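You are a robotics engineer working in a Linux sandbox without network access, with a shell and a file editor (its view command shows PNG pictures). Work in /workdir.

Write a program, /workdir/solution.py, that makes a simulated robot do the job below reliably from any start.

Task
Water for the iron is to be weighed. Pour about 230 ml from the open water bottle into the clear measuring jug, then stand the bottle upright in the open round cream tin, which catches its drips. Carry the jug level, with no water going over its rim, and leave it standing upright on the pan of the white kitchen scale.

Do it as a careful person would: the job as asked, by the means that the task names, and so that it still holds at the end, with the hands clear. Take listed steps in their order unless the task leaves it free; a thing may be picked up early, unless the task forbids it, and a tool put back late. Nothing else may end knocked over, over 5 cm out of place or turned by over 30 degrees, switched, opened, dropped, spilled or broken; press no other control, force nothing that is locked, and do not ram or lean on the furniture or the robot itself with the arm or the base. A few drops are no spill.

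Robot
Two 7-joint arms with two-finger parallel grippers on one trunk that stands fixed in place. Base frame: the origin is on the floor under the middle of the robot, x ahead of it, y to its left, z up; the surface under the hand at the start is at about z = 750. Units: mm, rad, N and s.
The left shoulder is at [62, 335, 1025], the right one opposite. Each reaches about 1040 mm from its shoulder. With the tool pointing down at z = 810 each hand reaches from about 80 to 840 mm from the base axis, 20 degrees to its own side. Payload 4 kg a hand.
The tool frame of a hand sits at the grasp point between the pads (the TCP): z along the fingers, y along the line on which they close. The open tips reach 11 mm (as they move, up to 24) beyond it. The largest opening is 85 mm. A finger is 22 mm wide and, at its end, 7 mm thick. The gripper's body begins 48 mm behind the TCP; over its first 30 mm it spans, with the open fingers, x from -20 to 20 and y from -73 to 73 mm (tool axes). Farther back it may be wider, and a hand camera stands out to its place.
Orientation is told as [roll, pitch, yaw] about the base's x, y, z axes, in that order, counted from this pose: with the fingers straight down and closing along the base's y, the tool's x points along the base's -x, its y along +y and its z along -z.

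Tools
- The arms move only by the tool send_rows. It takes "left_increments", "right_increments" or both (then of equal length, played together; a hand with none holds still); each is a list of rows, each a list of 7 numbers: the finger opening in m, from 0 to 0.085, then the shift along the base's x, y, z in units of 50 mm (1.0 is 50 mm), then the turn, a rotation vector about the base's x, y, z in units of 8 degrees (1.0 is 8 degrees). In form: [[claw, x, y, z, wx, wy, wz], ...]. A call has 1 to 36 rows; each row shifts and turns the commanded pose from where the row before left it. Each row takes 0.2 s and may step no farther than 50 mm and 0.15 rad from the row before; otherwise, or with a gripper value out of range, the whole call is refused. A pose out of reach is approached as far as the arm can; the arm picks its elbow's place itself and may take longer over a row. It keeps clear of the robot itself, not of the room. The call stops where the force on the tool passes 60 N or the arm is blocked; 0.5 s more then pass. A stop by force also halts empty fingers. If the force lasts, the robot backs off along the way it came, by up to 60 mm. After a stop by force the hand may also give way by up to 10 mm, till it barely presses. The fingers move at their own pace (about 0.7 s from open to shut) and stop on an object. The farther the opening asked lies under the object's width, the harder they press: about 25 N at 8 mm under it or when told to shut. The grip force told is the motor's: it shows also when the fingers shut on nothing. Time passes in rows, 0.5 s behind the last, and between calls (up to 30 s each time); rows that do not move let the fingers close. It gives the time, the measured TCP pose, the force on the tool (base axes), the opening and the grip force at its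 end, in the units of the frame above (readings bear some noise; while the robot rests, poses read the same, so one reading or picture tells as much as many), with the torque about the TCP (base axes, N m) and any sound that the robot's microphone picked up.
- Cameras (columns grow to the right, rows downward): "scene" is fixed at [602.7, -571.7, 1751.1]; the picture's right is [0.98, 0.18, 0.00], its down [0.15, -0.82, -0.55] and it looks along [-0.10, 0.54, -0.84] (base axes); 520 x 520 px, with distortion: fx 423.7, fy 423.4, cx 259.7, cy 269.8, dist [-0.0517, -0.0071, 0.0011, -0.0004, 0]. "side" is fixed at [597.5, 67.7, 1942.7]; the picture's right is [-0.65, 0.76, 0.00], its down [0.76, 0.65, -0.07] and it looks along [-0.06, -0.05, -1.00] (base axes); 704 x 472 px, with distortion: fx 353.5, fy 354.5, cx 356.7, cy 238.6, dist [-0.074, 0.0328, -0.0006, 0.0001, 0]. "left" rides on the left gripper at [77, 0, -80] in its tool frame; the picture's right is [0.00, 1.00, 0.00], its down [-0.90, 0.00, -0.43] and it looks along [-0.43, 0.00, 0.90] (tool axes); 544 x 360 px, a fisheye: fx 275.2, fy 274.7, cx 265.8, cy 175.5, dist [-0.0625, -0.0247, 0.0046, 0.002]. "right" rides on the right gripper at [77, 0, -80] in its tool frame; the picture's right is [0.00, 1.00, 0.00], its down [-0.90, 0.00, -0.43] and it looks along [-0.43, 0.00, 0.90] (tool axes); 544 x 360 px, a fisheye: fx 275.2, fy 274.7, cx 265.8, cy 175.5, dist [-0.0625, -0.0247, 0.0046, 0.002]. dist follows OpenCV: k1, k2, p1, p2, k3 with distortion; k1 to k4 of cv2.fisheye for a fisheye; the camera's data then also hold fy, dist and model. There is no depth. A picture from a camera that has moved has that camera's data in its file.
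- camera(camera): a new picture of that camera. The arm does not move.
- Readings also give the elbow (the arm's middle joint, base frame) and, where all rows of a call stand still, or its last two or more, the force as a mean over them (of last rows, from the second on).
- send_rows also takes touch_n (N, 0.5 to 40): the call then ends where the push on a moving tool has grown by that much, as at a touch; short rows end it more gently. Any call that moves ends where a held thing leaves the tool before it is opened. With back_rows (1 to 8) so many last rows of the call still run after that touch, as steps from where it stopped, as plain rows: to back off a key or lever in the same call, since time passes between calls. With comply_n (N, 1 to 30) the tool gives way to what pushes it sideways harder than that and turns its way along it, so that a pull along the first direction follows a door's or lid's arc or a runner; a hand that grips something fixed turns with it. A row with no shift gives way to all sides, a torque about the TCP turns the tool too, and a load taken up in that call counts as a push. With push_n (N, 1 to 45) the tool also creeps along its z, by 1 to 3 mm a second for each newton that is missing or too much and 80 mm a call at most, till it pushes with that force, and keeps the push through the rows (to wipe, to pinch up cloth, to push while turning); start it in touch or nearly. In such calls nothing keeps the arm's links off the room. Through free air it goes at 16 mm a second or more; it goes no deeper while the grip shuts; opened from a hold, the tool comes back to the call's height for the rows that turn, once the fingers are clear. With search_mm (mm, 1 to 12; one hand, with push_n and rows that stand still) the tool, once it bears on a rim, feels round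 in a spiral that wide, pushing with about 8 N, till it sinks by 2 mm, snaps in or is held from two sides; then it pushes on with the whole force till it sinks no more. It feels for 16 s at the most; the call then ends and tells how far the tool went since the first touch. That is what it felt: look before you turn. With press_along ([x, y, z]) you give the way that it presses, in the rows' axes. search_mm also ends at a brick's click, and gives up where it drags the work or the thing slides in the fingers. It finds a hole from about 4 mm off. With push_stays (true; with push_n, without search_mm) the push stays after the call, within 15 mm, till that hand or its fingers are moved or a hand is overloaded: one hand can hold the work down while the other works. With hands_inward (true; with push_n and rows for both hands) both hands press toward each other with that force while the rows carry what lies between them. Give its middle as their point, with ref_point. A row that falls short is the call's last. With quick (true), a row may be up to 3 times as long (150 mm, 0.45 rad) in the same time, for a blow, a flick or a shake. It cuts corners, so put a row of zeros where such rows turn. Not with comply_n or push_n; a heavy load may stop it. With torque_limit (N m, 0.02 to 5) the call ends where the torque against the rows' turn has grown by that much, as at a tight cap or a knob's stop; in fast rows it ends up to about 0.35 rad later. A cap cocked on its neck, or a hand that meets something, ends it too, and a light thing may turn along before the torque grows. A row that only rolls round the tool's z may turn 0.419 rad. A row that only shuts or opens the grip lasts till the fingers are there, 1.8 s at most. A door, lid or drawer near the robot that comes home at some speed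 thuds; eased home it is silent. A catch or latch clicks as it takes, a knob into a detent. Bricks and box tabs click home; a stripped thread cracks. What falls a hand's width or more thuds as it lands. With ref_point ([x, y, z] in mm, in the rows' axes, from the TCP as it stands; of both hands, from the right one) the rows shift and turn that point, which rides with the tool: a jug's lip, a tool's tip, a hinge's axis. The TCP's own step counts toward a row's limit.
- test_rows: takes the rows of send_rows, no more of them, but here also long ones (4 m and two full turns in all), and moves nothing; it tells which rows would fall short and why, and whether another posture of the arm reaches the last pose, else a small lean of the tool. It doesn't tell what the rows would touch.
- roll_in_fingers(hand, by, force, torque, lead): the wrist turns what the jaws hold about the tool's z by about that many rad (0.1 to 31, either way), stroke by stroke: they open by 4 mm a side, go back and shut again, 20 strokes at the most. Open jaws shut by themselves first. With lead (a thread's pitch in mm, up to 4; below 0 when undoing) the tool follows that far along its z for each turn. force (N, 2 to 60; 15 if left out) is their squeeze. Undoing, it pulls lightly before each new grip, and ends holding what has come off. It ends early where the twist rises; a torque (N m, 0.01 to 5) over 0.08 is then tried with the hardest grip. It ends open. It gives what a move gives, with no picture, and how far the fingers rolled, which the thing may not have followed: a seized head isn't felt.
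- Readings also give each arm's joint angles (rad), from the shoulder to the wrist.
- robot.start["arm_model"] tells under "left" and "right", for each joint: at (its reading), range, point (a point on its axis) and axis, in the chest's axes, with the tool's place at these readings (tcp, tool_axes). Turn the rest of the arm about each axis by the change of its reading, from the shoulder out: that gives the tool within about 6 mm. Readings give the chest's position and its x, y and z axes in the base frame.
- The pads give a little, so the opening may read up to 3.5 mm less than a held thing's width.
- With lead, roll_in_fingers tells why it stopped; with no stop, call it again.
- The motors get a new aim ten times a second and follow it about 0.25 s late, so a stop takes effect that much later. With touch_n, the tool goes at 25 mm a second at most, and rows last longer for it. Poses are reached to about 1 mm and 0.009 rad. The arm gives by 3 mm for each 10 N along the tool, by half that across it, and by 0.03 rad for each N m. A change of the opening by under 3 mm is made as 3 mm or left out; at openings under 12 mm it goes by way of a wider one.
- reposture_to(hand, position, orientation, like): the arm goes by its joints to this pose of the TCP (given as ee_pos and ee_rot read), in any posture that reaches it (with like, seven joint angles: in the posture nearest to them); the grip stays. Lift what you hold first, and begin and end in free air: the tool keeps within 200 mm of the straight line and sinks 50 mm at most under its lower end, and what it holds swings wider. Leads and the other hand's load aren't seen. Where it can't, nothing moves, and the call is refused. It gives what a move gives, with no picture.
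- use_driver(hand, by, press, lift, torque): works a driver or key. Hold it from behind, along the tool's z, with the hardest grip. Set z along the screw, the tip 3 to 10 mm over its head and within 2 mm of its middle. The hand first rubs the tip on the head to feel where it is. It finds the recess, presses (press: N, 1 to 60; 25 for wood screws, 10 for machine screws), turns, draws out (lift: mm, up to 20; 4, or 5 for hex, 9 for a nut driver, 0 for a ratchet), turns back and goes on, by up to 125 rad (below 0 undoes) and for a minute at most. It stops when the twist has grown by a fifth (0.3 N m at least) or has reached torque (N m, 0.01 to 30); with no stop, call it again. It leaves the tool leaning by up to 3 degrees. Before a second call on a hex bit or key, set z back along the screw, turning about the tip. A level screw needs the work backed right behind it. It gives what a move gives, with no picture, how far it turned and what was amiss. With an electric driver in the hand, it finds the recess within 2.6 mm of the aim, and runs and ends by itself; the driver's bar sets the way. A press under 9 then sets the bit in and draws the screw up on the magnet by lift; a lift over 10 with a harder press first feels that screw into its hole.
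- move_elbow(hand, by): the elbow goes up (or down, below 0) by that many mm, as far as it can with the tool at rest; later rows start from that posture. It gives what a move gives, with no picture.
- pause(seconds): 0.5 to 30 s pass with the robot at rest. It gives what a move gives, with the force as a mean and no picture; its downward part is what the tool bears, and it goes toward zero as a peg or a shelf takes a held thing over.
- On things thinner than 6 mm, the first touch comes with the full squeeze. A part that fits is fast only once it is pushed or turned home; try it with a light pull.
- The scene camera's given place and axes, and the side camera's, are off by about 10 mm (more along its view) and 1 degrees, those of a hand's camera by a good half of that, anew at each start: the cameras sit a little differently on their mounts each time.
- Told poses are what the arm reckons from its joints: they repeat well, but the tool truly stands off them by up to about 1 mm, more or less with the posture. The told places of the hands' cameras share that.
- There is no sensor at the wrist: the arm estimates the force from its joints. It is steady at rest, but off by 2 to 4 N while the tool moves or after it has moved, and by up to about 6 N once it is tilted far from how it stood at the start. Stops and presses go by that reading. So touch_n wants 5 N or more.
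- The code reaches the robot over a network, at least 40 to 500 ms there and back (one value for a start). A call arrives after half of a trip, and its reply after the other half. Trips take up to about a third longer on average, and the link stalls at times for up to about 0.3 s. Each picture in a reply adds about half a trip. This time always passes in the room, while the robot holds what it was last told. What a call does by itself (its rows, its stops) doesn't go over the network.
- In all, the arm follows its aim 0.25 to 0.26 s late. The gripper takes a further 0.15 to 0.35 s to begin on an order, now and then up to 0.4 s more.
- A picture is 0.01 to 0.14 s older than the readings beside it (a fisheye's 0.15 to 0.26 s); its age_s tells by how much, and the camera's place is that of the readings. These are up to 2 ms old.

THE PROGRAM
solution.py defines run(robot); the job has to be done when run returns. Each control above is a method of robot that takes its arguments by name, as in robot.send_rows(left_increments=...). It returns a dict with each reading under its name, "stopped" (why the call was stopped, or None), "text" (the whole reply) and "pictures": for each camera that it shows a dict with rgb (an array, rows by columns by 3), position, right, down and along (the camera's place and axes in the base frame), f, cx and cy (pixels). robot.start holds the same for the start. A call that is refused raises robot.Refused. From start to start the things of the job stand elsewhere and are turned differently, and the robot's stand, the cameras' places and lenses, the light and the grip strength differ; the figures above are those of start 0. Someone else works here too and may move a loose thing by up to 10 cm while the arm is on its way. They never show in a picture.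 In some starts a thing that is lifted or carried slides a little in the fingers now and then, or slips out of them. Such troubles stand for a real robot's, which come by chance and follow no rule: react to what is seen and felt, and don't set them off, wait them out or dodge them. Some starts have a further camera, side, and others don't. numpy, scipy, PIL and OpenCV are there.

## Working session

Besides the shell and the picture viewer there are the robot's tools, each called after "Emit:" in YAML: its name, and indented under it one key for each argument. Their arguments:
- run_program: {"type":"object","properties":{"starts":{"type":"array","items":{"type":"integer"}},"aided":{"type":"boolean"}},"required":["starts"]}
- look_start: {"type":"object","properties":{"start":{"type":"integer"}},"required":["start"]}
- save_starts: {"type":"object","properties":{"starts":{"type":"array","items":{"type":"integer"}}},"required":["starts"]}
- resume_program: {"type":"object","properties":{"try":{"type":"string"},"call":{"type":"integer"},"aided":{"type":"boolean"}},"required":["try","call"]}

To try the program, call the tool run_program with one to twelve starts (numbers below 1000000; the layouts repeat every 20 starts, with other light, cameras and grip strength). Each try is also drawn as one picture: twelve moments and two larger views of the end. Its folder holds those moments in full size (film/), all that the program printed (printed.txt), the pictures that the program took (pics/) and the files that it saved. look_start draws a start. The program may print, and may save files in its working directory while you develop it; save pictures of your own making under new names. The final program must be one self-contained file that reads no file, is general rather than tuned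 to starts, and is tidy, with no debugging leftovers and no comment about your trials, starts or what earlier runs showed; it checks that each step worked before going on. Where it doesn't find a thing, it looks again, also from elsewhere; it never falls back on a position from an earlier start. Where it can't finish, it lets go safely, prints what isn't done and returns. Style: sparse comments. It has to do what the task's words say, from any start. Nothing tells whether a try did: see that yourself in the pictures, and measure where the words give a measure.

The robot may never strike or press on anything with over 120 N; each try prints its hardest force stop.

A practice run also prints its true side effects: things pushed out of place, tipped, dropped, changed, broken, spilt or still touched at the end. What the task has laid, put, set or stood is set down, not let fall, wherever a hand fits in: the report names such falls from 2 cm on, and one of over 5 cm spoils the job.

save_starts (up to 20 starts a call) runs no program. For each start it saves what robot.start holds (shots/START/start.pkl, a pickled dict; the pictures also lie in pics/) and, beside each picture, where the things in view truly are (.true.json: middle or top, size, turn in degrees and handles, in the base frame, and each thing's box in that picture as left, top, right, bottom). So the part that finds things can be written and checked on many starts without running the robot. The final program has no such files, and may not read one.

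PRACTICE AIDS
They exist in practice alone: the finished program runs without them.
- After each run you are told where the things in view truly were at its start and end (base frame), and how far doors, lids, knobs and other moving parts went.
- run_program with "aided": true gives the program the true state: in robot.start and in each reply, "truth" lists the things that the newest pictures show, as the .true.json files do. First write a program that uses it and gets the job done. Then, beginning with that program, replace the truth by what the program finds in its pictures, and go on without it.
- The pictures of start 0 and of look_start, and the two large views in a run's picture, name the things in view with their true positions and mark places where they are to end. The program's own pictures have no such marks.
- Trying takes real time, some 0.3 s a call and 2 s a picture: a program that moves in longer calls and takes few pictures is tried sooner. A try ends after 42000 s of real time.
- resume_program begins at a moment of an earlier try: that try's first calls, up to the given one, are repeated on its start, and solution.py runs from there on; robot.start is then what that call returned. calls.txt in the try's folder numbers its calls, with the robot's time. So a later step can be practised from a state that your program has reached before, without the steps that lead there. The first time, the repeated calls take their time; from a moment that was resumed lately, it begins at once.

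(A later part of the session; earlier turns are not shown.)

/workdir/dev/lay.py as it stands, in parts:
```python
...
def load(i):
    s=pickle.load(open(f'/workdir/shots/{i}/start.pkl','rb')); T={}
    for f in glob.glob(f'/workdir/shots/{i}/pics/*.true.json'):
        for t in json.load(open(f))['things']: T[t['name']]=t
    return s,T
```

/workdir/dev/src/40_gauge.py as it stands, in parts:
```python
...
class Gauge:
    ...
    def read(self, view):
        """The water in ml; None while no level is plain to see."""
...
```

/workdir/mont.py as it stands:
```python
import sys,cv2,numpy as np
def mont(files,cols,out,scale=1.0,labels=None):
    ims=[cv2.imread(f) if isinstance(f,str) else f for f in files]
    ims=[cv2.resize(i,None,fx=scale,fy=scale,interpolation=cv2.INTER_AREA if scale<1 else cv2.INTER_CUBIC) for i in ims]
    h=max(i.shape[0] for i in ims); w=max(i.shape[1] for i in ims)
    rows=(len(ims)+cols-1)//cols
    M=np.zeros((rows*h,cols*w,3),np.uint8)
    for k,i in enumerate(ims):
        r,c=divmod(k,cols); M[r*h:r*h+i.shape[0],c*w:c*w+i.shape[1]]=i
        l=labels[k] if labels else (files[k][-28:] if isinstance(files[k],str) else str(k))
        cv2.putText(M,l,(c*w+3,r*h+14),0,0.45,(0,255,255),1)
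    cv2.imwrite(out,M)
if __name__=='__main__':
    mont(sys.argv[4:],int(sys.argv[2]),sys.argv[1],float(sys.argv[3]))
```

```bash
cd /workdir/dev; cat rep.py; cat devhook.py; ls /workdir/runs | tail -30; ls /workdir/runs/032_start16
```

```text
"""rep.py PREFIX... : compact report of dev runs; display crops to v/d.png"""
exec(open('/workdir/dev/tlib.py').read())
import re
ims=[];lab=[]
for pre in sys.argv[1:]:
  for d in sorted(glob.glob(f'/workdir/runs/{pre}*'),key=lambda d:(d.split('_start')[0],int(d.split('start')[-1]))):
    if not os.path.exists(d+'/log.pkl'): continue
    L=pickle.load(open(d+'/log.pkl','rb')); N=open(d+'/notes.txt').read().split('\n'); o=[]
    for n in N:
        m=re.match(r'pic (\d+) spot (\w+) n(\d) (.*) q(.*)',n)
        if m:
            dd=None if m[4]=='None' else norm([float(x) for x in m[4].strip('[]').split()]); o.append('%s%s%s:%s/%s'%(m[1],m[2][0],'' if m[3]=='1' else m[3],'X' if dd is None else '%.0f'%dd,m[5].lstrip('0')))
        m=re.match(r'pic (\d+) tilt (\S+) read (\S+) plain (\S+) outline (\S+)',n)
        if m: o.append('%s°%s(%s,%s)'%(m[2],m[3],m[4].lstrip('0'),m[5].lstrip('0')))
        if 'SLIDE' in n or 'TROUBLE' in n: o.append(re.sub(r' +',' ',n[4:])[:90])
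    mv=open(d+'/moves.txt').read()
    F=[float(x) for x in re.findall(r'left .* w5\d\.\d/(\S+)',mv)]; el=[int(x) for x in re.findall(r'el\[-?\d+, -?\d+, (\d+)\]',mv)]
    print(os.path.basename(d),' '.join(o),'| grip %.0f-%.0f elbow %d'%(min(F or [0]),max(F or [0]),min(el)))
    if L[-1]['tag']=='disp':
        l=L[-1]; v=View(l['pic'],l['mount']); s=l['places']['scale']
        u,w=np.meshgrid(np.arange(40,-40,-.4),np.arange(-68,-104,-.4))
        im=v.sample(v.rgb,at(s,768)+w[...,None]*heading(s[2])+u[...,None]*heading(s[2]+np.pi/2))[:,:,::-1]
        ims.append(np.vstack([np.zeros((18,200,3),np.uint8),cv2.normalize(im.copy(),None,0,255,cv2.NORM_MINMAX)])); lab.append(os.path.basename(d).replace('start','')+' '+''.join(re.findall(r'about (\d+)',open(d+'/printed.txt').read())))
if ims: mont(ims,min(6,len(ims)),'/workdir/v/d.png',1.0,lab)


import pickle, time, sys, traceback
np.set_printoptions(precision=1, suppress=True, linewidth=180)
LOG, CALLS, NOTES, JOBS = [], [], [], []
_call, _run, _init, _spot, _read, _check = Rig.call, run, Job.__init__, Room.spot, Gauge.read, Job.check_bottle
def _where(n=4):
    f = sys._getframe(2); names = []
    while f and len(names) < n:
        if f.f_code.co_name[0] not in '_<' and f.f_code.co_name not in ('run', 'call', 'play', 'follow', 'through'): names.append(f.f_code.co_name)
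        f = f.f_back
    return '<'.join(names)
def note(s): CALLS.append('      # ' + s); NOTES.append(s)
def _dev_look(self, camera):
    pic = self.call('camera', camera=camera)['pictures'][camera]
    j = JOBS[-1]
    LOG.append(dict(tag='%d %s' % (len(LOG), _where(3)), cam=camera, pic=pic, mount=self.mounts.get(camera), tilt=round(j.tilt(), 1) if j.held['left'] else 0.,
                    places={t.name: p.copy() for t, p in j.places.items()}, floor={t.name: f for t, f in j.room.floor.items()},
                    r={k: v for k, v in self.state.items() if k not in ('pictures', 'text', 'arm_model')}))
    return View(pic, self.mounts.get(camera))
def _dev_call(self, control, **a):
    r = _call(self, control, **a)
    if control != 'camera':
        h = a.get('hand') or ('right' if 'right_increments' in a else 'left')
        CALLS.append('%5.1f %s %-5s p%s q%s el%s F%s w%s/%s %s %s' % (r['t'], _where(2), h, np.round(r[h + '_ee_pos']).astype(int).tolist(), np.round(r[h + '_joint angles'], 1).tolist(), np.round(r[h + '_elbow']).astype(int).tolist(), r[h + '_force'], r[h + '_grip_width'], r[h + '_grip_force'], r['stopped'] or '', ' | '.join(l for l in r['text'].split('\n') if not l.startswith(('left_', 'right_', 't:', 'chest', 'truth')) and 'allow a turn' not in l)[:200]))
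    return r
def _dev_init(self, robot): _init(self, robot); JOBS.append(self)
def _dev_spot(self, thing, views, reach=140):
    p = _spot(self, thing, views, reach); old = self.places[thing]
    V = [v.lowered(self.floor[thing]) for v in views]
    note('pic %d spot %s n%d %s q%.2f' % (len(LOG) - 1, thing.name, len(views), None if p is None else (p - old)[:2], thing.quality(V, old if p is None else p)))
    return p
def _dev_read(self, view):
    r = _read(self, view); note('pic %d tilt %.1f read %.0f plain %.2f outline %.2f' % (len(LOG) - 1, JOBS[-1].poured_tilt, r or -1, 0, self.outline(view, self.place[None])[0])); return r
def _dev_check(self, *a):
    old = self.ring; _check(self, *a)
    if self.ring is not old: note('pic %d SLIDE %s' % (len(LOG) - 1, self.ring - old))
Rig.look, Rig.call, Job.__init__, Room.spot, Gauge.read, Job.check_bottle = _dev_look, _dev_call, _dev_init, _dev_spot, _dev_read, _dev_check
_tinit = Trouble.__init__
def _dev_trouble(self, words, lost=None): _tinit(self, words, lost); note('pic %d TROUBLE %s' % (len(LOG) - 1, words)); print('trouble:', words[:150])
Trouble.__init__ = _dev_trouble
def _display(job):
    if job.room.floor[JUG] > 0 and job.room.held['right'] is None:
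        s = job.places[SCALE]
        pose = at(job.pan() - 125 * heading(s[2]), 1000), downward(s[2] + np.pi)
        for yaw in (0, 60, -60, 120, -120, 180):
            pose = viewpoint(at(s - 86 * heading(s[2]), 768), s[2] + np.pi + rad(yaw), rad(-12 * np.cos(rad(yaw))), 290)
            if job.room.gap('right', [pose]) > 15 and job.room.can_go('right', pose):
                job.room.go('right', pose); break
        job.rig.look('right'); LOG[-1]['tag'] = 'disp'
def run(robot):
    try:
        _run(robot)
        try: _display(JOBS[-1])
        except Trouble as e: print('display', e)
    finally:
        pickle.dump(LOG, open('log.pkl', 'wb')); pickle.dump({k: v for k, v in robot.start.items()}, open('start.pkl', 'wb'))
        open('moves.txt', 'w').write('\n'.join(CALLS) + '\n'); open('notes.txt', 'w').write('\n'.join(NOTES) + '\n')
024_start356
025_start13
025_start309
026_start429
026_start450
026_start471
026_start492
026_start514
026_start535
026_start557
026_start578
026_start599
026_start603
026_start626
026_start653
027_start578
028_start535
029_start578
030_start578
031_start11
031_start13
031_start309
031_start578
031_start6
032_start11
032_start13
032_start16
032_start535
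032_start578
032_start6
calls.txt
film
film.png
log.pkl
moves.txt
notes.txt
pics
printed.txt
solution.py
start.pkl
```

```bash
cd /workdir/dev; cat src/10_geo.py src/20_*.py
```

```text
"""Pour 230 ml from the bottle into the jug, stand the bottle in the tin, put the jug on the scale.

The left hand handles the bottle. The right hand watches the water level, then carries the jug.
Lengths are in mm, in the base frame.
"""
import copy

import cv2
import numpy as np
from scipy.optimize import least_squares
from scipy.spatial.transform import Rotation

TARGET_ML = 230.0
TABLE = 750.0
UP = np.array([0.0, 0.0, 1.0])
POINT_DOWN = np.diag([-1.0, 1.0, -1.0])
CAMERA_IN_TOOL = np.array([77.0, 0.0, -80.0])
OPEN, WRIST, ARM_LENGTH = 85.0, 310.0, 730.0
rad = np.radians
norm = np.linalg.norm


class Trouble(Exception):
    """A step did not work. `lost` is the thing that has to be found anew, if any."""

    def __init__(self, words, lost=None):
        super().__init__(words)
        self.lost = lost


# Geometry

def rot(v):
    return cv2.Rodrigues(np.asarray(v, float))[0]


def rotvec(R):
    return Rotation.from_matrix(R).as_rotvec()


def heading(a):
    return np.stack([np.cos(a), np.sin(a), np.zeros_like(a, dtype=float)], -1)


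def bearing(v):
    return float(np.arctan2(v[1], v[0]))


def at(xy, z):
    return np.array([xy[0], xy[1], z], float)


def downward(yaw, lean=0.0):
    """Fingers down, then leant toward `yaw`; the camera looks toward `yaw`."""
    return rot(UP * yaw) @ rot([0, -lean, 0]) @ POINT_DOWN


def sideways(yaw, dip):
    """Fingers toward `yaw` and `dip` under the level, with the camera on top."""
    return downward(yaw + np.pi, dip - np.pi / 2)


def viewpoint(target, yaw, tilt, distance):
    """The tool pose whose camera sees `target` clear of the fingers, `tilt` off the vertical."""
    R = downward(yaw, tilt - rad(17))
    sight = heading(yaw) * np.sin(tilt) - UP * np.cos(tilt)
    return np.asarray(target, float) - distance * sight - R @ CAMERA_IN_TOOL, R


def backed(pose, distance):
    return pose[0] - distance * pose[1][:, 2], pose[1]


def alike(a, b, mm):
    return norm(a[0] - b[0]) < mm and norm(rotvec(a[1] @ b[1].T)) < mm / 150


def between(a, b, step, turn, ease=False):
    """Poses from a (left out) to b, at most `step` mm and `turn` rad apart."""
    shift, spin = b[0] - a[0], rotvec(b[1] @ a[1].T)
    n = max(1, int(np.ceil(max(norm(shift) / step, norm(spin) / turn) * (1.6 if ease else 1))))
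    u = np.arange(1, n + 1) / n
    if ease:
        u = (1 - np.cos(np.pi * u)) / 2
    return [(a[0] + shift * k, rot(spin * k) @ a[1]) for k in u]


class Arm:
    """Kinematics of one arm, used to choose postures that leave room in every joint."""

    def __init__(self, start, hand):
        model = start['arm_model'][hand]
        chest, axes = np.array(start['chest position']), np.array(start['chest axes'])
        self.rest = np.array(model['at'])
        self.low, self.high = np.array(model['range']).T
        self.points = np.array(model['point']) @ axes + chest
        self.axes = np.array(model['axis']) @ axes
        self.tcp = np.array(model['tcp']) @ axes + chest
        self.tool = (np.array(model['tool_axes']) @ axes).T

    def forward(self, q):
        R, t, points, axes = np.eye(3), np.zeros(3), [], []
        for point, axis, angle in zip(self.points, self.axes, q - self.rest):
            points.append(R @ point + t)
            axes.append(R @ axis)
            turn = rot(axis * angle)
            t, R = t + R @ (point - turn @ point), R @ turn
        return R @ self.tcp + t, R @ self.tool, np.array(points), np.array(axes)

    def solve(self, pose, q, steps=40):
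        """Joint angles for a pose, starting from q; None if they aren't found."""
        middle, half = (self.low + self.high) / 2, (self.high - self.low) / 2
        for i in range(steps):
            p, R, points, axes = self.forward(q)
            error = np.r_[(pose[0] - p) / 300, rotvec(pose[1] @ R.T)]
            settling = i < steps / 2
            if not settling and norm(error) < 3e-3:
                return q
            J = np.vstack([np.cross(axes, p - points).T / 300, axes.T])
            inverse = J.T @ np.linalg.inv(J @ J.T + 1e-3 * np.eye(6))
            dq = inverse @ error
            if settling:
                dq -= 0.15 * (np.eye(7) - inverse @ J) @ ((q - middle) / half) ** 5
            q = np.clip(q + dq * min(1, 0.3 / max(np.abs(dq).max(), 1e-9)), self.low + 0.05, self.high - 0.05)
        return None

    def stretch(self, pose):
        """How far the wrist is from the shoulder."""
        return norm(backed(pose, WRIST)[0] - self.points[1])

    def room(self, q):
        return float(np.minimum(q - self.low, self.high - q).min())

    def posture(self, pose, now):
        """A roomy posture for a pose, with the elbow up and the wrist not flipped."""
        swing = -bearing(backed(pose, WRIST)[0] - self.points[1])
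        found = []
        for twist in (-1.0, 0.0, 1.0):
            for roll in (-2.0, 0.0, 2.0):
                q = self.solve(pose, np.array([swing, 0.7, 0.0, 1.5, twist, 0.9, roll]))
                if q is not None and abs(q[4]) < 2.0:
                    elbow = self.forward(q)[2][3, 2]
                    found.append((min(self.room(q), 0.6) + elbow / 600 - 0.02 * np.abs(q - now).sum(), q))
        return max(found, key=lambda f: f[0])[1] if found else None


# Cameras

class View:
    """One picture with its camera. `mount` corrects the camera's told place (shift, turn)."""

    def __init__(self, picture, mount=None):
        self.rgb = np.ascontiguousarray(picture['rgb'])
        self.told_place = np.array(picture['position'], float)
        u, _, v = np.linalg.svd(np.array([picture['right'], picture['down'], picture['along']], float).T)
        self.told_axes = u @ v
        self.focal = np.array([picture['f'], picture.get('fy', picture['f'])], float)
        self.centre = np.array([picture['cx'], picture['cy']], float)
        self.fisheye = picture.get('model') == 'fisheye'
        self.dist = np.r_[picture.get('dist', []), np.zeros(5)][:5]
        self.correct(np.zeros(6) if mount is None else mount)
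        self.log = np.log(self.rgb.astype(np.float32) + 20)
        self.clear = self.unblocked()
        self.fields = {}

    def correct(self, mount):
        self.place = self.told_place + self.told_axes @ mount[:3]
        self.axes = self.told_axes @ rot(mount[3:])

    def lowered(self, by):
        """The same picture, in which what stands `by` over the table seems to stand on it."""
        view = copy.copy(self)
        view.place = self.place - UP * by
        return view

    def blur_for(self, places):
        """A blur that bridges the steps of a coarse search near these places."""
        distance = norm(self.place - at(places[len(places) // 2], TABLE + 140))
        return 1.8 if distance > 260 else 2.8 if distance > 170 else 4.5

    def unblocked(self):
        """The part of the picture that is neither the fisheye's border nor the open fingers."""
        if not self.fisheye:
            return np.ones(self.rgb.shape[:2], np.uint8)
        mask = np.zeros(self.rgb.shape[:2], np.uint8)
        cv2.circle(mask, tuple(int(c) for c in self.centre), int(0.93 * self.focal[0]), 1, -1)
        half = np.array([[.3, .55], [.22, .4], [.25, .12], [.47, .12], [.72, .32], [2, .35], [2, 2]])
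        outline = np.vstack([half, half[::-1] * [-1, 1]])
        cv2.fillPoly(mask, [np.int32(outline * self.focal + self.centre)], 0)
        mask[:2] = mask[-2:] = 0
        return mask

    def project(self, points):
        c, k = (points - self.place) @ self.axes, self.dist
        if self.fisheye:
            r = np.hypot(c[..., 0], c[..., 1]) + 1e-9
            t = np.minimum(np.arctan2(r, c[..., 2]), 1.5)
            s = t * t
            d = c[..., :2] * (t * (1 + s * (k[0] + s * (k[1] + s * (k[2] + s * k[3])))) / r)[..., None]
        else:
            x, y = (np.clip(c[..., i] / np.maximum(c[..., 2], 1e-3), -1.6, 1.6) for i in (0, 1))
            s = x * x + y * y
            g = 1 + s * (k[0] + s * (k[1] + s * k[4]))
            d = np.stack([x * g + 2 * k[2] * x * y + k[3] * (s + 2 * x * x),
                          y * g + 2 * k[3] * x * y + k[2] * (s + 2 * y * y)], -1)
        return d * self.focal + self.centre

    def sample(self, image, points):
        return pick(image, self.project(points))

    def edges(self, blur):
        """Edge strength and direction (as a doubled angle), evened out for contrast."""
        if blur not in self.fields:
            if 'tensor' not in self.fields:
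                smooth = cv2.GaussianBlur(self.log.mean(2), (0, 0), 0.7)
                gx, gy = (cv2.Scharr(smooth, cv2.CV_32F, i, 1 - i, scale=1 / 32) for i in (1, 0))
                energy = gx * gx + gy * gy
                noise = np.percentile(energy[self.clear > 0], 25)
                level = cv2.GaussianBlur(energy, (0, 0), 2.5) + 8 * noise + 0.002 ** 2
                self.fields['tensor'] = np.dstack([gx * gx - gy * gy, 2 * gx * gy]) / level[..., None]
            self.fields[blur] = cv2.GaussianBlur(self.fields['tensor'], (0, 0), blur) * self.clear[..., None]
        return self.fields[blur]

    def support(self, points, tangents, blur=0.8):
        """For each point of a model's curve, how well an edge of the picture runs along it."""
        uv = self.project(points)
        d = self.project(points + tangents) - uv
        du, dv = d[..., 0], d[..., 1]
        field = pick(self.edges(blur), uv)
        return (field[..., 0] * (dv * dv - du * du) - field[..., 1] * 2 * du * dv) / (du * du + dv * dv + 1e-9)


def pick(image, uv):
    """The image's values at pixel places of any shape; zero outside it."""
    flat = uv.reshape(-1, 2).astype(np.float32)
    padded = np.zeros((-(-len(flat) // 512) * 512, 2), np.float32)
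    padded[:len(flat)] = flat
    values = cv2.remap(image, padded.reshape(-1, 512, 2), None, cv2.INTER_LINEAR)
    return values.reshape(len(padded), -1)[:len(flat)].reshape(uv.shape[:-1] + image.shape[2:])


def grid(box, step, z):
    x, y = np.meshgrid(np.arange(box[0], box[1] + 1e-6, step), np.arange(box[2], box[3] + 1e-6, step))
    return np.stack([x, y, np.full(x.shape, float(z))], -1)


def table_matches(views, reach):
    """Patches of the table top that are seen in two views: (view, view, ray, ray)."""
    step, half = 2.0, 11
    plane = grid((200, 1100, -700, 400), step, TABLE + 3)
    margin = half + reach
    maps = []
    for view in views:
        sight = plane - view.place
        distance = norm(sight, axis=-1)
        valid = (view.sample(view.clear, plane) > 0) & (-sight[..., 2] > 0.4 * distance) & (distance < 750)
        valid = cv2.erode(np.uint8(valid), np.ones((2 * half + 3,) * 2, np.uint8))
        valid[:margin] = valid[-margin:] = 0
        valid[:, :margin] = valid[:, -margin:] = 0
        maps.append((cv2.GaussianBlur(view.sample(view.log, plane), (0, 0), 1.0), valid))
    matches = []
    for a, (image, valid) in enumerate(maps):
        corner = cv2.cornerMinEigenVal(image.mean(2), 15) + cv2.cornerMinEigenVal(image[..., 0], 15)
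        for y, x in np.argwhere((corner == cv2.dilate(corner, np.ones((13, 13)))) & (valid > 0) & (corner > 2e-5)):
            patch = image[y - half:y + half + 1, x - half:x + half + 1]
            for b, (other, other_valid) in enumerate(maps):
                if b == a or not other_valid[y, x]:
                    continue
                window = other[y - margin:y + margin + 1, x - margin:x + margin + 1]
                peak = sharp_peak(cv2.matchTemplate(window, patch, cv2.TM_CCOEFF_NORMED))
                if peak is not None:
                    twin = plane[y, x] + step * np.r_[peak - reach, 0]
                    matches.append((a, b, (plane[y, x] - views[a].place) @ views[a].axes,
                                    (twin - views[b].place) @ views[b].axes))
    return matches


def sharp_peak(score):
    i, j = np.unravel_index(score.argmax(), score.shape)
    if score[i, j] < 0.88 or not (0 < i < score.shape[0] - 1 and 0 < j < score.shape[1] - 1):
        return None
    w = score[i - 1:i + 2, j - 1:j + 2].astype(float)
    cross = (w[0, 2] + w[2, 0] - w[2, 2] - w[0, 0]) / 4
    curve = np.array([[2 * w[1, 1] - w[1, 0] - w[1, 2], cross], [cross, 2 * w[1, 1] - w[0, 1] - w[2, 1]]])
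    if np.linalg.eigvalsh(curve)[0] < 0.004:
        return None
    shift = np.linalg.solve(curve, [(w[1, 2] - w[1, 0]) / 2, (w[2, 1] - w[0, 1]) / 2])
    return np.array([j, i]) + shift if np.abs(shift).max() <= 1 else None


def calibrate(shots):
    """How the hand cameras sit on their mounts, from (hand, view) pairs that show the table."""
    views = [view for _, view in shots]
    spread = np.tile([5, 5, 5, .008, .008, .008], 2)

    def mounts(x):
        found = dict(zip(('left', 'right'), (x[:12] * spread).reshape(2, 6)))
        for hand, view in shots:
            view.correct(found[hand])
        return found

    def gaps(x):
        mounts(x)
        places, axes = np.array([v.place for v in views]), np.array([v.axes for v in views])
        hits, slopes = [], []
        for index, rays in ((first, first_rays), (second, second_rays)):
            d = np.einsum('nij,nj->ni', axes[index], rays)
            slopes.append(d[:, :2] / d[:, 2:])
            hits.append(places[index, :2] + slopes[-1] * (TABLE + 3 + 2 * x[12] - places[index, 2:]))
        e, parallax = hits[0] - hits[1], slopes[0] - slopes[1]
        size = norm(parallax, axis=1) + 1e-6
        along = (e * parallax).sum(1) / size
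        across = (e[:, 0] * parallax[:, 1] - e[:, 1] * parallax[:, 0]) / size
        return np.c_[along / np.hypot(0.8, 2.5 * size), across / 0.8]

    x = np.zeros(13)
    for reach, widths in ((14, (8, 4, 2)), (7, (1.5, 1.0))):
        matches = table_matches(views, reach)
        if len(matches) < 40:
            return None
        first, second, first_rays, second_rays = (np.array(column) for column in zip(*matches))
        for width in np.repeat(widths, 3):
            e = (gaps(x) / width) ** 2
            weight = 0.5 / (1 + np.c_[e.sum(1), e[:, 1] + np.minimum(0.1 * e[:, 0], 1)])
            x = least_squares(lambda v: np.r_[(gaps(v) * weight).ravel(), v], x, max_nfev=4).x
    return mounts(x) if (norm(gaps(x), axis=1) < 1.5).sum() >= 40 else None
```

```bash
cd /workdir/runs; for s in 16 6 535; do echo "== $s"; grep -n -E 'left |SLIDE|TROUBLE' 032_start$s/moves.txt | sed -E 's/ q\[[^]]*\] el\[[^]]*\]//' | cut -c1-170 | awk 'NR>=5' | head -60; done
```

```text
== 16
11: 52.9 take_bottle<pour left  p[536, 250, 886] F[1.9, -2.6, 2.0] w85.2/0.1  head pan, tilt: [0.098, 0.965]
13: 54.9 take_bottle<pour left  p[538, 186, 861] F[2.1, -0.7, -0.7] w85.2/0.0  head pan, tilt: [0.098, 0.965]
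14: 56.8 grip<squeeze_bottle left  p[538, 188, 862] F[0.8, -0.2, 0.0] w57.2/15.7  head pan, tilt: [0.098, 0.965]
15: 58.7 grip<squeeze_bottle left  p[538, 187, 861] F[1.6, -1.2, 0.7] w58.4/10.0  head pan, tilt: [0.098, 0.965]
16: 60.1 grip<squeeze_bottle left  p[538, 188, 861] F[1.3, -0.8, 0.9] w55.6/14.5  head pan, tilt: [0.098, 0.965]
17: 62.6 shift<take_bottle left  p[538, 188, 886] F[2.2, 0.8, -2.0] w55.2/12.3  head pan, tilt: [0.098, 0.965]
18:      # pic 10 TROUBLE the bottle is sliding out of the hand
19: 63.6 put_bottle_back<recover left  p[538, 191, 886] F[1.5, 0.4, -2.9] w55.2/12.4  head pan, tilt: [0.098, 0.965]
20: 64.4 lower<put_bottle_back left  p[538, 191, 886] F[1.6, -0.1, 1.9] w55.2/12.2  head pan, tilt: [0.098, 0.965]
21: 67.0 grip<release left  p[538, 191, 886] F[2.1, 0.6, 0.8] w85.2/0.0  head pan, tilt: [0.098, 0.965]
22: 69.4 back_off<release left  p[533, 314, 930] F[0.4, -0.8, 1.5] w85.2/0.1  head pan, tilt: [0.098, 0.965]
23: 71.0 go<watch left  p[538, 385, 1065] F[0.9, -1.5, 0.4] w85.2/0.0  head pan, tilt: [0.098, 0.965]
24: 73.2 go<watch left  p[401, 330, 1065] F[0.7, 0.2, 1.2] w85.2/0.0  head pan, tilt: [0.098, 0.965]
26: 77.5 go<take_bottle left  p[597, 310, 958] F[-0.7, -0.3, 0.4] w85.2/0.0  head pan, tilt: [0.098, 0.965]
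28: 79.8 take_bottle<pour left  p[567, 242, 887] F[1.5, -0.5, 1.0] w85.2/0.1  head pan, tilt: [0.098, 0.965]
30: 82.5 take_bottle<pour left  p[538, 185, 860] F[0.8, 2.1, 0.0] w85.2/0.0  head pan, tilt: [0.098, 0.965]
31: 84.5 grip<squeeze_bottle left  p[539, 186, 861] F[-1.0, 0.8, -0.5] w55.6/10.0  head pan, tilt: [0.098, 0.965]
32: 86.7 shift<take_bottle left  p[538, 185, 884] F[1.9, 1.4, -3.9] w56.0/7.0  head pan, tilt: [0.098, 0.965]
33:      # pic 16 TROUBLE the bottle is sliding out of the hand
34: 88.3 put_bottle_back<recover left  p[530, 168, 886] F[0.6, -0.1, -4.8] w56.0/7.7  head pan, tilt: [0.098, 0.965]
35: 89.9 lower<put_bottle_back left  p[530, 166, 882] F[0.5, 1.5, -4.2] w56.0/8.0 stopped in row 5 (left hand): the force on the tool changed by as much as was asked; the
36: 91.0 lower<put_bottle_back left  p[530, 167, 882] F[0.6, 1.6, -2.5] w56.0/7.6 stopped in row 3 (left hand): the force on the tool changed by as much as was asked; the
37: 92.0 lower<put_bottle_back left  p[529, 165, 882] F[-0.7, 1.8, 1.4] w56.0/7.2  head pan, tilt: [0.098, 0.965]
38: 94.8 grip<release left  p[529, 165, 882] F[-0.1, 1.8, -0.4] w84.8/0.1  head pan, tilt: [0.098, 0.965]
39: 97.2 back_off<release left  p[579, 266, 947] F[1.2, -0.8, 0.8] w84.8/0.1  head pan, tilt: [0.098, 0.965]
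40: 98.9 go<watch left  p[579, 354, 1066] F[0.3, -0.3, 0.8] w84.8/0.0  head pan, tilt: [0.098, 0.965]
41:101.1 go<watch left  p[433, 335, 1065] F[0.8, -0.4, 1.0] w84.8/0.1  head pan, tilt: [0.098, 0.965]
43:103.5 go<take_bottle left  p[519, 296, 957] F[1.9, -1.8, -0.7] w84.8/0.0  head pan, tilt: [0.098, 0.965]
45:105.8 take_bottle<pour left  p[523, 224, 888] F[0.1, 0.1, -0.2] w84.8/0.1  head pan, tilt: [0.098, 0.965]
47:107.9 take_bottle<pour left  p[524, 159, 861] F[1.3, 0.1, 0.8] w84.8/0.1  head pan, tilt: [0.098, 0.965]
48:109.9 grip<squeeze_bottle left  p[524, 159, 861] F[1.8, -0.1, 0.3] w55.6/8.0  head pan, tilt: [0.098, 0.965]
49:111.6 shift<take_bottle left  p[524, 160, 886] F[1.2, 0.8, -3.2] w55.6/8.0  head pan, tilt: [0.098, 0.965]
52:116.8 go<take_positions left  p[562, 127, 896] F[1.6, -0.9, -2.7] w55.6/8.0  head pan, tilt: [0.098, 0.965]
54:123.6 tip<pour left  p[509, 137, 923] F[2.2, 0.4, -3.6] w56.0/8.0  head pan, tilt: [0.098, 0.965]
55:127.0 tip<pour left  p[500, 138, 927] F[3.3, 1.2, -3.8] w56.0/8.4  head pan, tilt: [0.098, 0.965]
56:134.2 tip<pour left  p[503, 138, 922] F[-0.7, 0.4, -3.3] w56.0/9.0  head pan, tilt: [0.098, 0.965]
57:139.7 wait<measure left  p[503, 138, 922] F[-0.7, 0.5, -3.0] w56.0/8.6  head pan, tilt: [0.098, 0.965]
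59:142.2 tip<pour left  p[504, 138, 923] F[2.8, 0.9, -1.8] w56.0/8.5  head pan, tilt: [0.098, 0.965]
60:147.8 wait<measure left  p[504, 138, 923] F[2.8, 0.9, -1.7] w56.0/9.0  head pan, tilt: [0.098, 0.965]
62:150.3 tip<pour left  p[504, 137, 926] F[0.4, 1.7, -4.5] w56.0/8.2  head pan, tilt: [0.098, 0.965]
63:155.9 wait<measure left  p[504, 137, 926] F[0.5, 1.5, -4.2] w56.0/8.3  head pan, tilt: [0.098, 0.965]
65:158.2 tip<pour left  p[502, 138, 929] F[2.6, 1.1, -2.9] w56.0/8.1  head pan, tilt: [0.098, 0.965]
66:163.8 wait<measure left  p[502, 138, 929] F[1.8, 0.6, -1.9] w56.0/8.1  head pan, tilt: [0.098, 0.965]
68:168.5 wait<measure left  p[502, 138, 929] F[2.0, 0.8, -1.7] w56.0/8.1  head pan, tilt: [0.098, 0.965]
70:170.4 wait<measure left  p[502, 138, 929] F[2.0, 0.6, -1.8] w56.0/8.2  head pan, tilt: [0.098, 0.965]
72:172.0 wait<measure left  p[502, 138, 929] F[1.9, 0.6, -1.7] w56.0/8.0  head pan, tilt: [0.098, 0.965]
74:178.8 tip<pour left  p[563, 126, 896] F[3.2, 2.2, -2.0] w55.6/8.1  head pan, tilt: [0.098, 0.965]
77:      # pic 40 SLIDE [-4.4  1.  -3. ]
78:190.9 go<stand_bottle left  p[971, 210, 984] F[1.7, 0.8, -2.4] w55.6/7.4  head pan, tilt: [0.098, 0.965]
79:      # pic 41 SLIDE [-6.2  0.  -3.1]
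81:192.3 stand_bottle<persist left  p[970, 211, 967] F[3.0, -0.2, 0.6] w55.6/7.4  head pan, tilt: [0.098, 0.965]
82:198.1 lower<stand_bottle left  p[971, 211, 873] F[-0.7, -1.2, 4.0] w56.0/8.2  head pan, tilt: [0.098, 0.965]
83:201.1 grip<release left  p[971, 211, 873] F[0.5, -0.7, -0.3] w85.2/0.0  head pan, tilt: [0.098, 0.965]
84:203.5 back_off<release left  p[857, 225, 927] F[3.5, 0.2, 1.8] w85.2/0.0  head pan, tilt: [0.098, 0.965]
87:206.1 rest<stand_bottle left  p[856, 225, 1150] F[4.2, 0.7, -2.0] w85.2/0.0  head pan, tilt: [0.098, 0.965]
88:211.1 reposture<rest left  p[520, 381, 1150] F[2.4, 0.1, -0.6] w85.2/0.1  head pan, tilt: [0.098, 0.965]
== 6
11: 52.1 take_bottle<pour left  p[592, 126, 887] F[0.5, 0.0, 0.4] w85.3/0.1  
13: 54.2 take_bottle<pour left  p[594, 61, 860] F[-0.4, -1.2, 1.1] w85.3/0.1  
14: 56.8 grip<squeeze_bottle left  p[594, 61, 862] F[1.5, -0.7, 3.9] w56.7/14.1  
15: 58.6 grip<squeeze_bottle left  p[594, 61, 861] F[1.2, -1.4, 2.5] w59.3/4.9  
16: 60.5 grip<squeeze_bottle left  p[594, 61, 861] F[0.7, -0.9, 2.4] w55.6/11.7  
17: 62.3 shift<take_bottle left  p[594, 61, 885] F[-0.7, -1.4, -4.9] w55.6/11.2  
20: 70.4 go<take_positions left  p[452, 33, 896] F[-0.1, -0.5, -3.6] w55.6/11.3  
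22:      # pic 12 SLIDE [-9.9  0.2 -7.5]
23: 79.6 tip<pour left  p[401, 66, 924] F[-0.1, -2.6, -4.4] w55.6/11.4  
24: 83.1 tip<pour left  p[395, 73, 930] F[1.0, -2.8, -3.0] w55.6/12.2  
25: 90.2 tip<pour left  p[397, 70, 923] F[0.1, -1.9, -2.1] w55.6/11.5  
26: 95.8 wait<measure left  p[396, 70, 923] F[0.2, -1.8, -2.1] w55.6/11.8  
28: 98.3 tip<pour left  p[397, 71, 925] F[-0.3, -2.2, -2.4] w55.6/12.3  
29:104.0 wait<measure left  p[397, 71, 925] F[-0.2, -2.1, -1.9] w55.6/11.6  
31:106.5 tip<pour left  p[396, 70, 926] F[0.0, -2.1, -1.9] w55.6/11.2  
32:112.2 wait<measure left  p[396, 70, 926] F[0.0, -2.0, -1.4] w55.6/11.5  
34:114.5 tip<pour left  p[397, 71, 928] F[1.3, -2.8, -2.7] w55.6/11.8  
35:120.1 wait<measure left  p[397, 71, 928] F[1.5, -2.8, -2.2] w55.6/11.2  
37:124.9 wait<measure left  p[397, 71, 928] F[1.4, -2.9, -2.0] w55.6/11.5  
39:126.9 wait<measure left  p[397, 71, 928] F[1.4, -2.9, -2.2] w55.6/12.0  
41:128.6 wait<measure left  p[397, 71, 928] F[1.5, -2.9, -2.1] w55.6/11.2  
43:135.3 tip<pour left  p[444, 24, 902] F[-0.3, -1.1, -2.4] w55.6/11.3  
46:151.0 go<stand_bottle left  p[894, 121, 987] F[-0.2, -1.0, -1.3] w55.6/10.8  
47:153.6 go<stand_bottle left  p[959, 134, 986] F[-0.1, -1.5, -2.5] w55.6/11.2  
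48:      # pic 29 SLIDE [-19.6   0.9  -4.3]
50:154.9 stand_bottle<persist left  p[959, 134, 980] F[0.2, -2.6, -2.6] w55.6/10.5  
51:160.7 lower<stand_bottle left  p[960, 134, 885] F[-1.9, -1.3, 1.8] w55.6/11.3  
52:163.6 grip<release left  p[960, 134, 885] F[-1.3, -0.9, -1.4] w85.3/0.1  
53:166.0 back_off<release left  p[853, 158, 951] F[-0.2, -0.4, 0.1] w85.3/0.1  
56:168.5 rest<stand_bottle left  p[853, 158, 1149] F[1.1, -1.1, -0.3] w85.3/0.1  
57:173.4 reposture<rest left  p[520, 380, 1150] F[1.2, 0.2, -1.7] w85.3/0.0  
== 535
11: 50.3 take_bottle<pour left  p[580, 228, 887] F[1.3, -1.3, 0.5] w85.1/0.1  
13: 52.6 take_bottle<pour left  p[583, 163, 861] F[0.4, -1.1, -0.9] w85.1/0.1  
14: 54.7 grip<squeeze_bottle left  p[584, 163, 861] F[0.7, -1.1, -0.8] w56.8/13.3  
15: 56.6 grip<squeeze_bottle left  p[584, 163, 861] F[1.0, -0.8, -2.6] w59.2/4.9  
16: 59.0 grip<squeeze_bottle left  p[584, 164, 861] F[1.6, -0.1, -3.1] w56.1/16.8  
17: 60.9 shift<take_bottle left  p[584, 163, 886] F[0.5, -0.8, -6.4] w56.1/16.6  
20: 68.1 go<take_positions left  p[493, -22, 896] F[0.7, -0.4, -6.2] w56.1/16.8  
22: 76.0 tip<pour left  p[439, -11, 940] F[3.3, -2.9, -6.7] w56.1/17.3  
23: 79.8 tip<pour left  p[432, -11, 948] F[0.3, -1.3, -5.6] w56.3/17.0  
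24: 87.0 tip<pour left  p[434, -10, 955] F[0.0, -0.1, -7.5] w56.3/17.9  
25: 92.6 wait<measure left  p[434, -10, 955] F[0.0, 0.0, -7.1] w56.3/17.6  
27: 95.3 tip<pour left  p[435, -11, 955] F[1.2, -1.3, -5.2] w56.3/17.6  
28:101.0 wait<measure left  p[435, -11, 955] F[0.5, -1.2, -4.5] w56.3/17.3  
30:103.7 tip<pour left  p[435, -11, 956] F[2.3, -0.6, -3.7] w56.3/16.3  
31:109.3 wait<measure left  p[434, -11, 956] F[2.2, -0.6, -3.4] w56.1/16.9  
33:111.6 tip<pour left  p[435, -11, 958] F[2.1, -1.1, -4.5] w56.1/17.5  
34:117.2 wait<measure left  p[435, -11, 958] F[2.2, -1.1, -4.2] w56.1/16.6  
36:122.1 wait<measure left  p[435, -11, 958] F[2.2, -1.1, -4.1] w56.1/16.7  
38:124.2 wait<measure left  p[435, -11, 958] F[2.1, -1.0, -3.9] w56.1/17.1  
40:125.9 wait<measure left  p[435, -11, 958] F[2.1, -1.1, -4.1] w56.1/16.7  
42:132.8 tip<pour left  p[494, -22, 896] F[-0.4, -0.2, -4.1] w56.1/16.1  
45:      # pic 28 SLIDE [-13.1  -0.3  -6.2]
46:145.3 go<stand_bottle left  p[876, 91, 990] F[0.6, -1.3, -4.9] w56.1/16.0  
47:      # pic 29 SLIDE [-6.5  0.8 -5.1]
49:146.9 stand_bottle<persist left  p[877, 91, 974] F[-0.1, -1.4, -2.3] w56.1/16.1  
50:152.7 lower<stand_bottle left  p[876, 90, 879] F[0.2, -0.8, 0.6] w56.1/16.2 stopped in row 25 (left hand): the force on the tool changed by as much as was asked; the c
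51:153.7 lower<stand_bottle left  p[877, 90, 879] F[-1.1, 0.0, 1.7] w56.1/16.8  
52:156.0 grip<release left  p[876, 90, 879] F[-0.3, -0.7, -0.8] w85.1/0.0  
53:158.4 back_off<release left  p[774, 122, 950] F[0.9, -2.3, -2.6] w85.1/0.1  
56:162.2 rest<stand_bottle left  p[774, 122, 1150] F[2.0, -2.2, -1.7] w85.1/0.1  
57:167.1 reposture<rest left  p[520, 381, 1149] F[3.1, -0.4, -0.9] w85.1/0.0  
```

```bash
cd /workdir/dev; cat tlib.py | head -40; for r in /workdir/runs/0*_start16 /workdir/runs/0*_start6; do echo $r; grep -E 'SLIDE|TROUBLE' $r/notes.txt 2>/dev/null; grep -E 'grip<take_bottle|grip<squeeze' $r/moves.txt 2>/dev/null | sed -E 's/ q\[[^]]*\] el\[[^]]*\]//' | cut -c1-110; done
```

```text
import glob,pickle,time,sys,os
sys.path.insert(0,'/workdir')
for f in sorted(glob.glob('/workdir/dev/src/*.py')): exec(compile(open(f).read(),f,'exec'))
from mont import mont
np.set_printoptions(precision=1,suppress=True,linewidth=180)
def wrap(a): return (a+np.pi)%(2*np.pi)-np.pi
def truth(L,upto=None):
    T={}
    for l in L[:upto]:
        for t in l['r'].get('truth',[]): T[t['name']]={**T.get(t['name'],{}),**t}
    o={}
    if 'measuring jug' in T:
        t=T['measuring jug']; y=rad(t['yaw']); o['jug']=np.r_[(np.array(t['centre'])-16.5*heading(y))[:2],y]
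    if 'water bottle' in T: o['bottle']=np.r_[T['water bottle']['centre'][:2],0.]
    if 'button tin' in T: o['tin']=np.r_[T['button tin']['top'][:2],0.]
    if 'kitchen scale' in T: o['scale']=np.r_[T['kitchen scale']['centre'][:2],rad(T['kitchen scale']['yaw']+90)]
    return o
def err(p,t):
    return 'None' if p is None else '[%5.1f %5.1f %4.0f]'%(p[0]-t[0],p[1]-t[1],np.degrees(wrap(p[2]-t[2])))
def draw(v,items,scale=2):
    im=cv2.resize(v.rgb[:,:,::-1],None,fx=scale,fy=scale,interpolation=cv2.INTER_CUBIC)
    for th,p,c in items:
        if p is None: continue
        P=np.concatenate([q[0] for q in th.curves(v,np.array(p)[None],False)],1)[0] if isinstance(th,Thing) else th
        for u in v.project(P): cv2.circle(im,tuple(np.int32((u+.5)*scale*4-2)),4,c,-1,cv2.LINE_AA,2)
    return im
/workdir/runs/014_start16
pic 10 TROUBLE the bottle is sliding out of the hand
pic 10 TROUBLE the left hand stopped short (stopped in row 3 (left hand): the held thing left the tool; the commanded pose is now the measured one)
pic 34 SLIDE [-9.7 -0.2 -3.2]
 51.2 grip<take_bottle left  p[537, 188, 862] F[2.6, 0.4, 4.2] w54.0/17.8  head pan, tilt: [0.098, 0.965]
 73.1 grip<take_bottle left  p[533, 191, 862] F[2.1, 1.0, 0.1] w54.0/16.5  head pan, tilt: [0.098, 0.965]
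/workdir/runs/032_start16
pic 10 TROUBLE the bottle is sliding out of the hand
pic 16 TROUBLE the bottle is sliding out of the hand
pic 40 SLIDE [-4.4  1.  -3. ]
pic 41 SLIDE [-6.2  0.  -3.1]
 56.8 grip<squeeze_bottle left  p[538, 188, 862] F[0.8, -0.2, 0.0] w57.2/15.7  head pan, tilt: [0.098, 0.965]
 58.7 grip<squeeze_bottle left  p[538, 187, 861] F[1.6, -1.2, 0.7] w58.4/10.0  head pan, tilt: [0.098, 0.965]
 60.1 grip<squeeze_bottle left  p[538, 188, 861] F[1.3, -0.8, 0.9] w55.6/14.5  head pan, tilt: [0.098, 0.965]
 84.5 grip<squeeze_bottle left  p[539, 186, 861] F[-1.0, 0.8, -0.5] w55.6/10.0  head pan, tilt: [0.098, 0.965]
109.9 grip<squeeze_bottle left  p[524, 159, 861] F[1.8, -0.1, 0.3] w55.6/8.0  head pan, tilt: [0.098, 0.965]
/workdir/runs/012_start6
pic 13 SLIDE [-3.   0.3  8.8]
pic 15 SLIDE [-1.  -0.   2.5]
pic 17 SLIDE [-1.1  0.   5.3]
pic 19 SLIDE [-2.1  0.   8. ]
pic 21 SLIDE [-2.6  0.   7.5]
pic 25 SLIDE [-2.6  0.  10.2]
pic 30 SLIDE [-1.9  0.   0.3]
pic 31 SLIDE [ 0.1  0.  -1.4]
pic 32 TROUBLE the left hand stopped short (out of reach)
pic 32 TROUBLE the left hand stopped short (out of reach)
pic 32 TROUBLE the left hand stopped short (out of reach)
pic 34 TROUBLE the tin is not where it was
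pic 37 TROUBLE the bottle is not where it was
pic 42 TROUBLE the bottle is not to be found standing
pic 47 TROUBLE the bottle is not to be found standing
 46.8 grip<take_bottle left  p[596, 65, 861] F[1.1, -0.8, 3.8] w53.6/16.7  
/workdir/runs/013_start6
pic 12 SLIDE [-8.2  0.4 -8.2]
pic 14 TROUBLE the left hand stopped short (out of reach)
pic 14 TROUBLE the left hand stopped short (out of reach)
pic 14 TROUBLE the left hand stopped short (out of reach)
pic 14 TROUBLE the left hand stopped short (out of reach)
pic 14 TROUBLE the left hand stopped short (out of reach)
pic 14 TROUBLE the left hand stopped short (out of reach)
pic 14 TROUBLE the left hand stopped short (out of reach)
pic 14 TROUBLE the left hand stopped short (out of reach)
 48.7 grip<take_bottle left  p[595, 67, 862] F[0.0, 0.5, 3.2] w53.6/16.3  
/workdir/runs/014_start6
pic 13 SLIDE [-7.2  0.3  2. ]
pic 33 SLIDE [ 1.5 -1.  -3.6]
pic 34 SLIDE [-16.7   1.4  -6.1]
pic 40 TROUBLE the jug is not where it was
 51.4 grip<take_bottle left  p[597, 62, 861] F[0.1, -0.8, 4.0] w54.1/16.8  
/workdir/runs/031_start6
/workdir/runs/032_start6
pic 12 SLIDE [-9.9  0.2 -7.5]
pic 29 SLIDE [-19.6   0.9  -4.3]
 56.8 grip<squeeze_bottle left  p[594, 61, 862] F[1.5, -0.7, 3.9] w56.7/14.1  
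 58.6 grip<squeeze_bottle left  p[594, 61, 861] F[1.2, -1.4, 2.5] w59.3/4.9  
 60.5 grip<squeeze_bottle left  p[594, 61, 861] F[0.7, -0.9, 2.4] w55.6/11.7  
```

```bash
cd /workdir/dev; cat > t34.py <<'EOF'
exec(open('/workdir/dev/tlib.py').read())
L=pickle.load(open('/workdir/runs/032_start16/log.pkl','rb'))
idx=[9,10,11,15,16,17,21,22]
mont([L[i]['pic']['rgb'][:,:,::-1].copy() for i in idx],4,'/workdir/v/a.png',0.7,[L[i]['tag'][:30] for i in idx])
EOF
python3 t34.py
```

```text
(no output)
```

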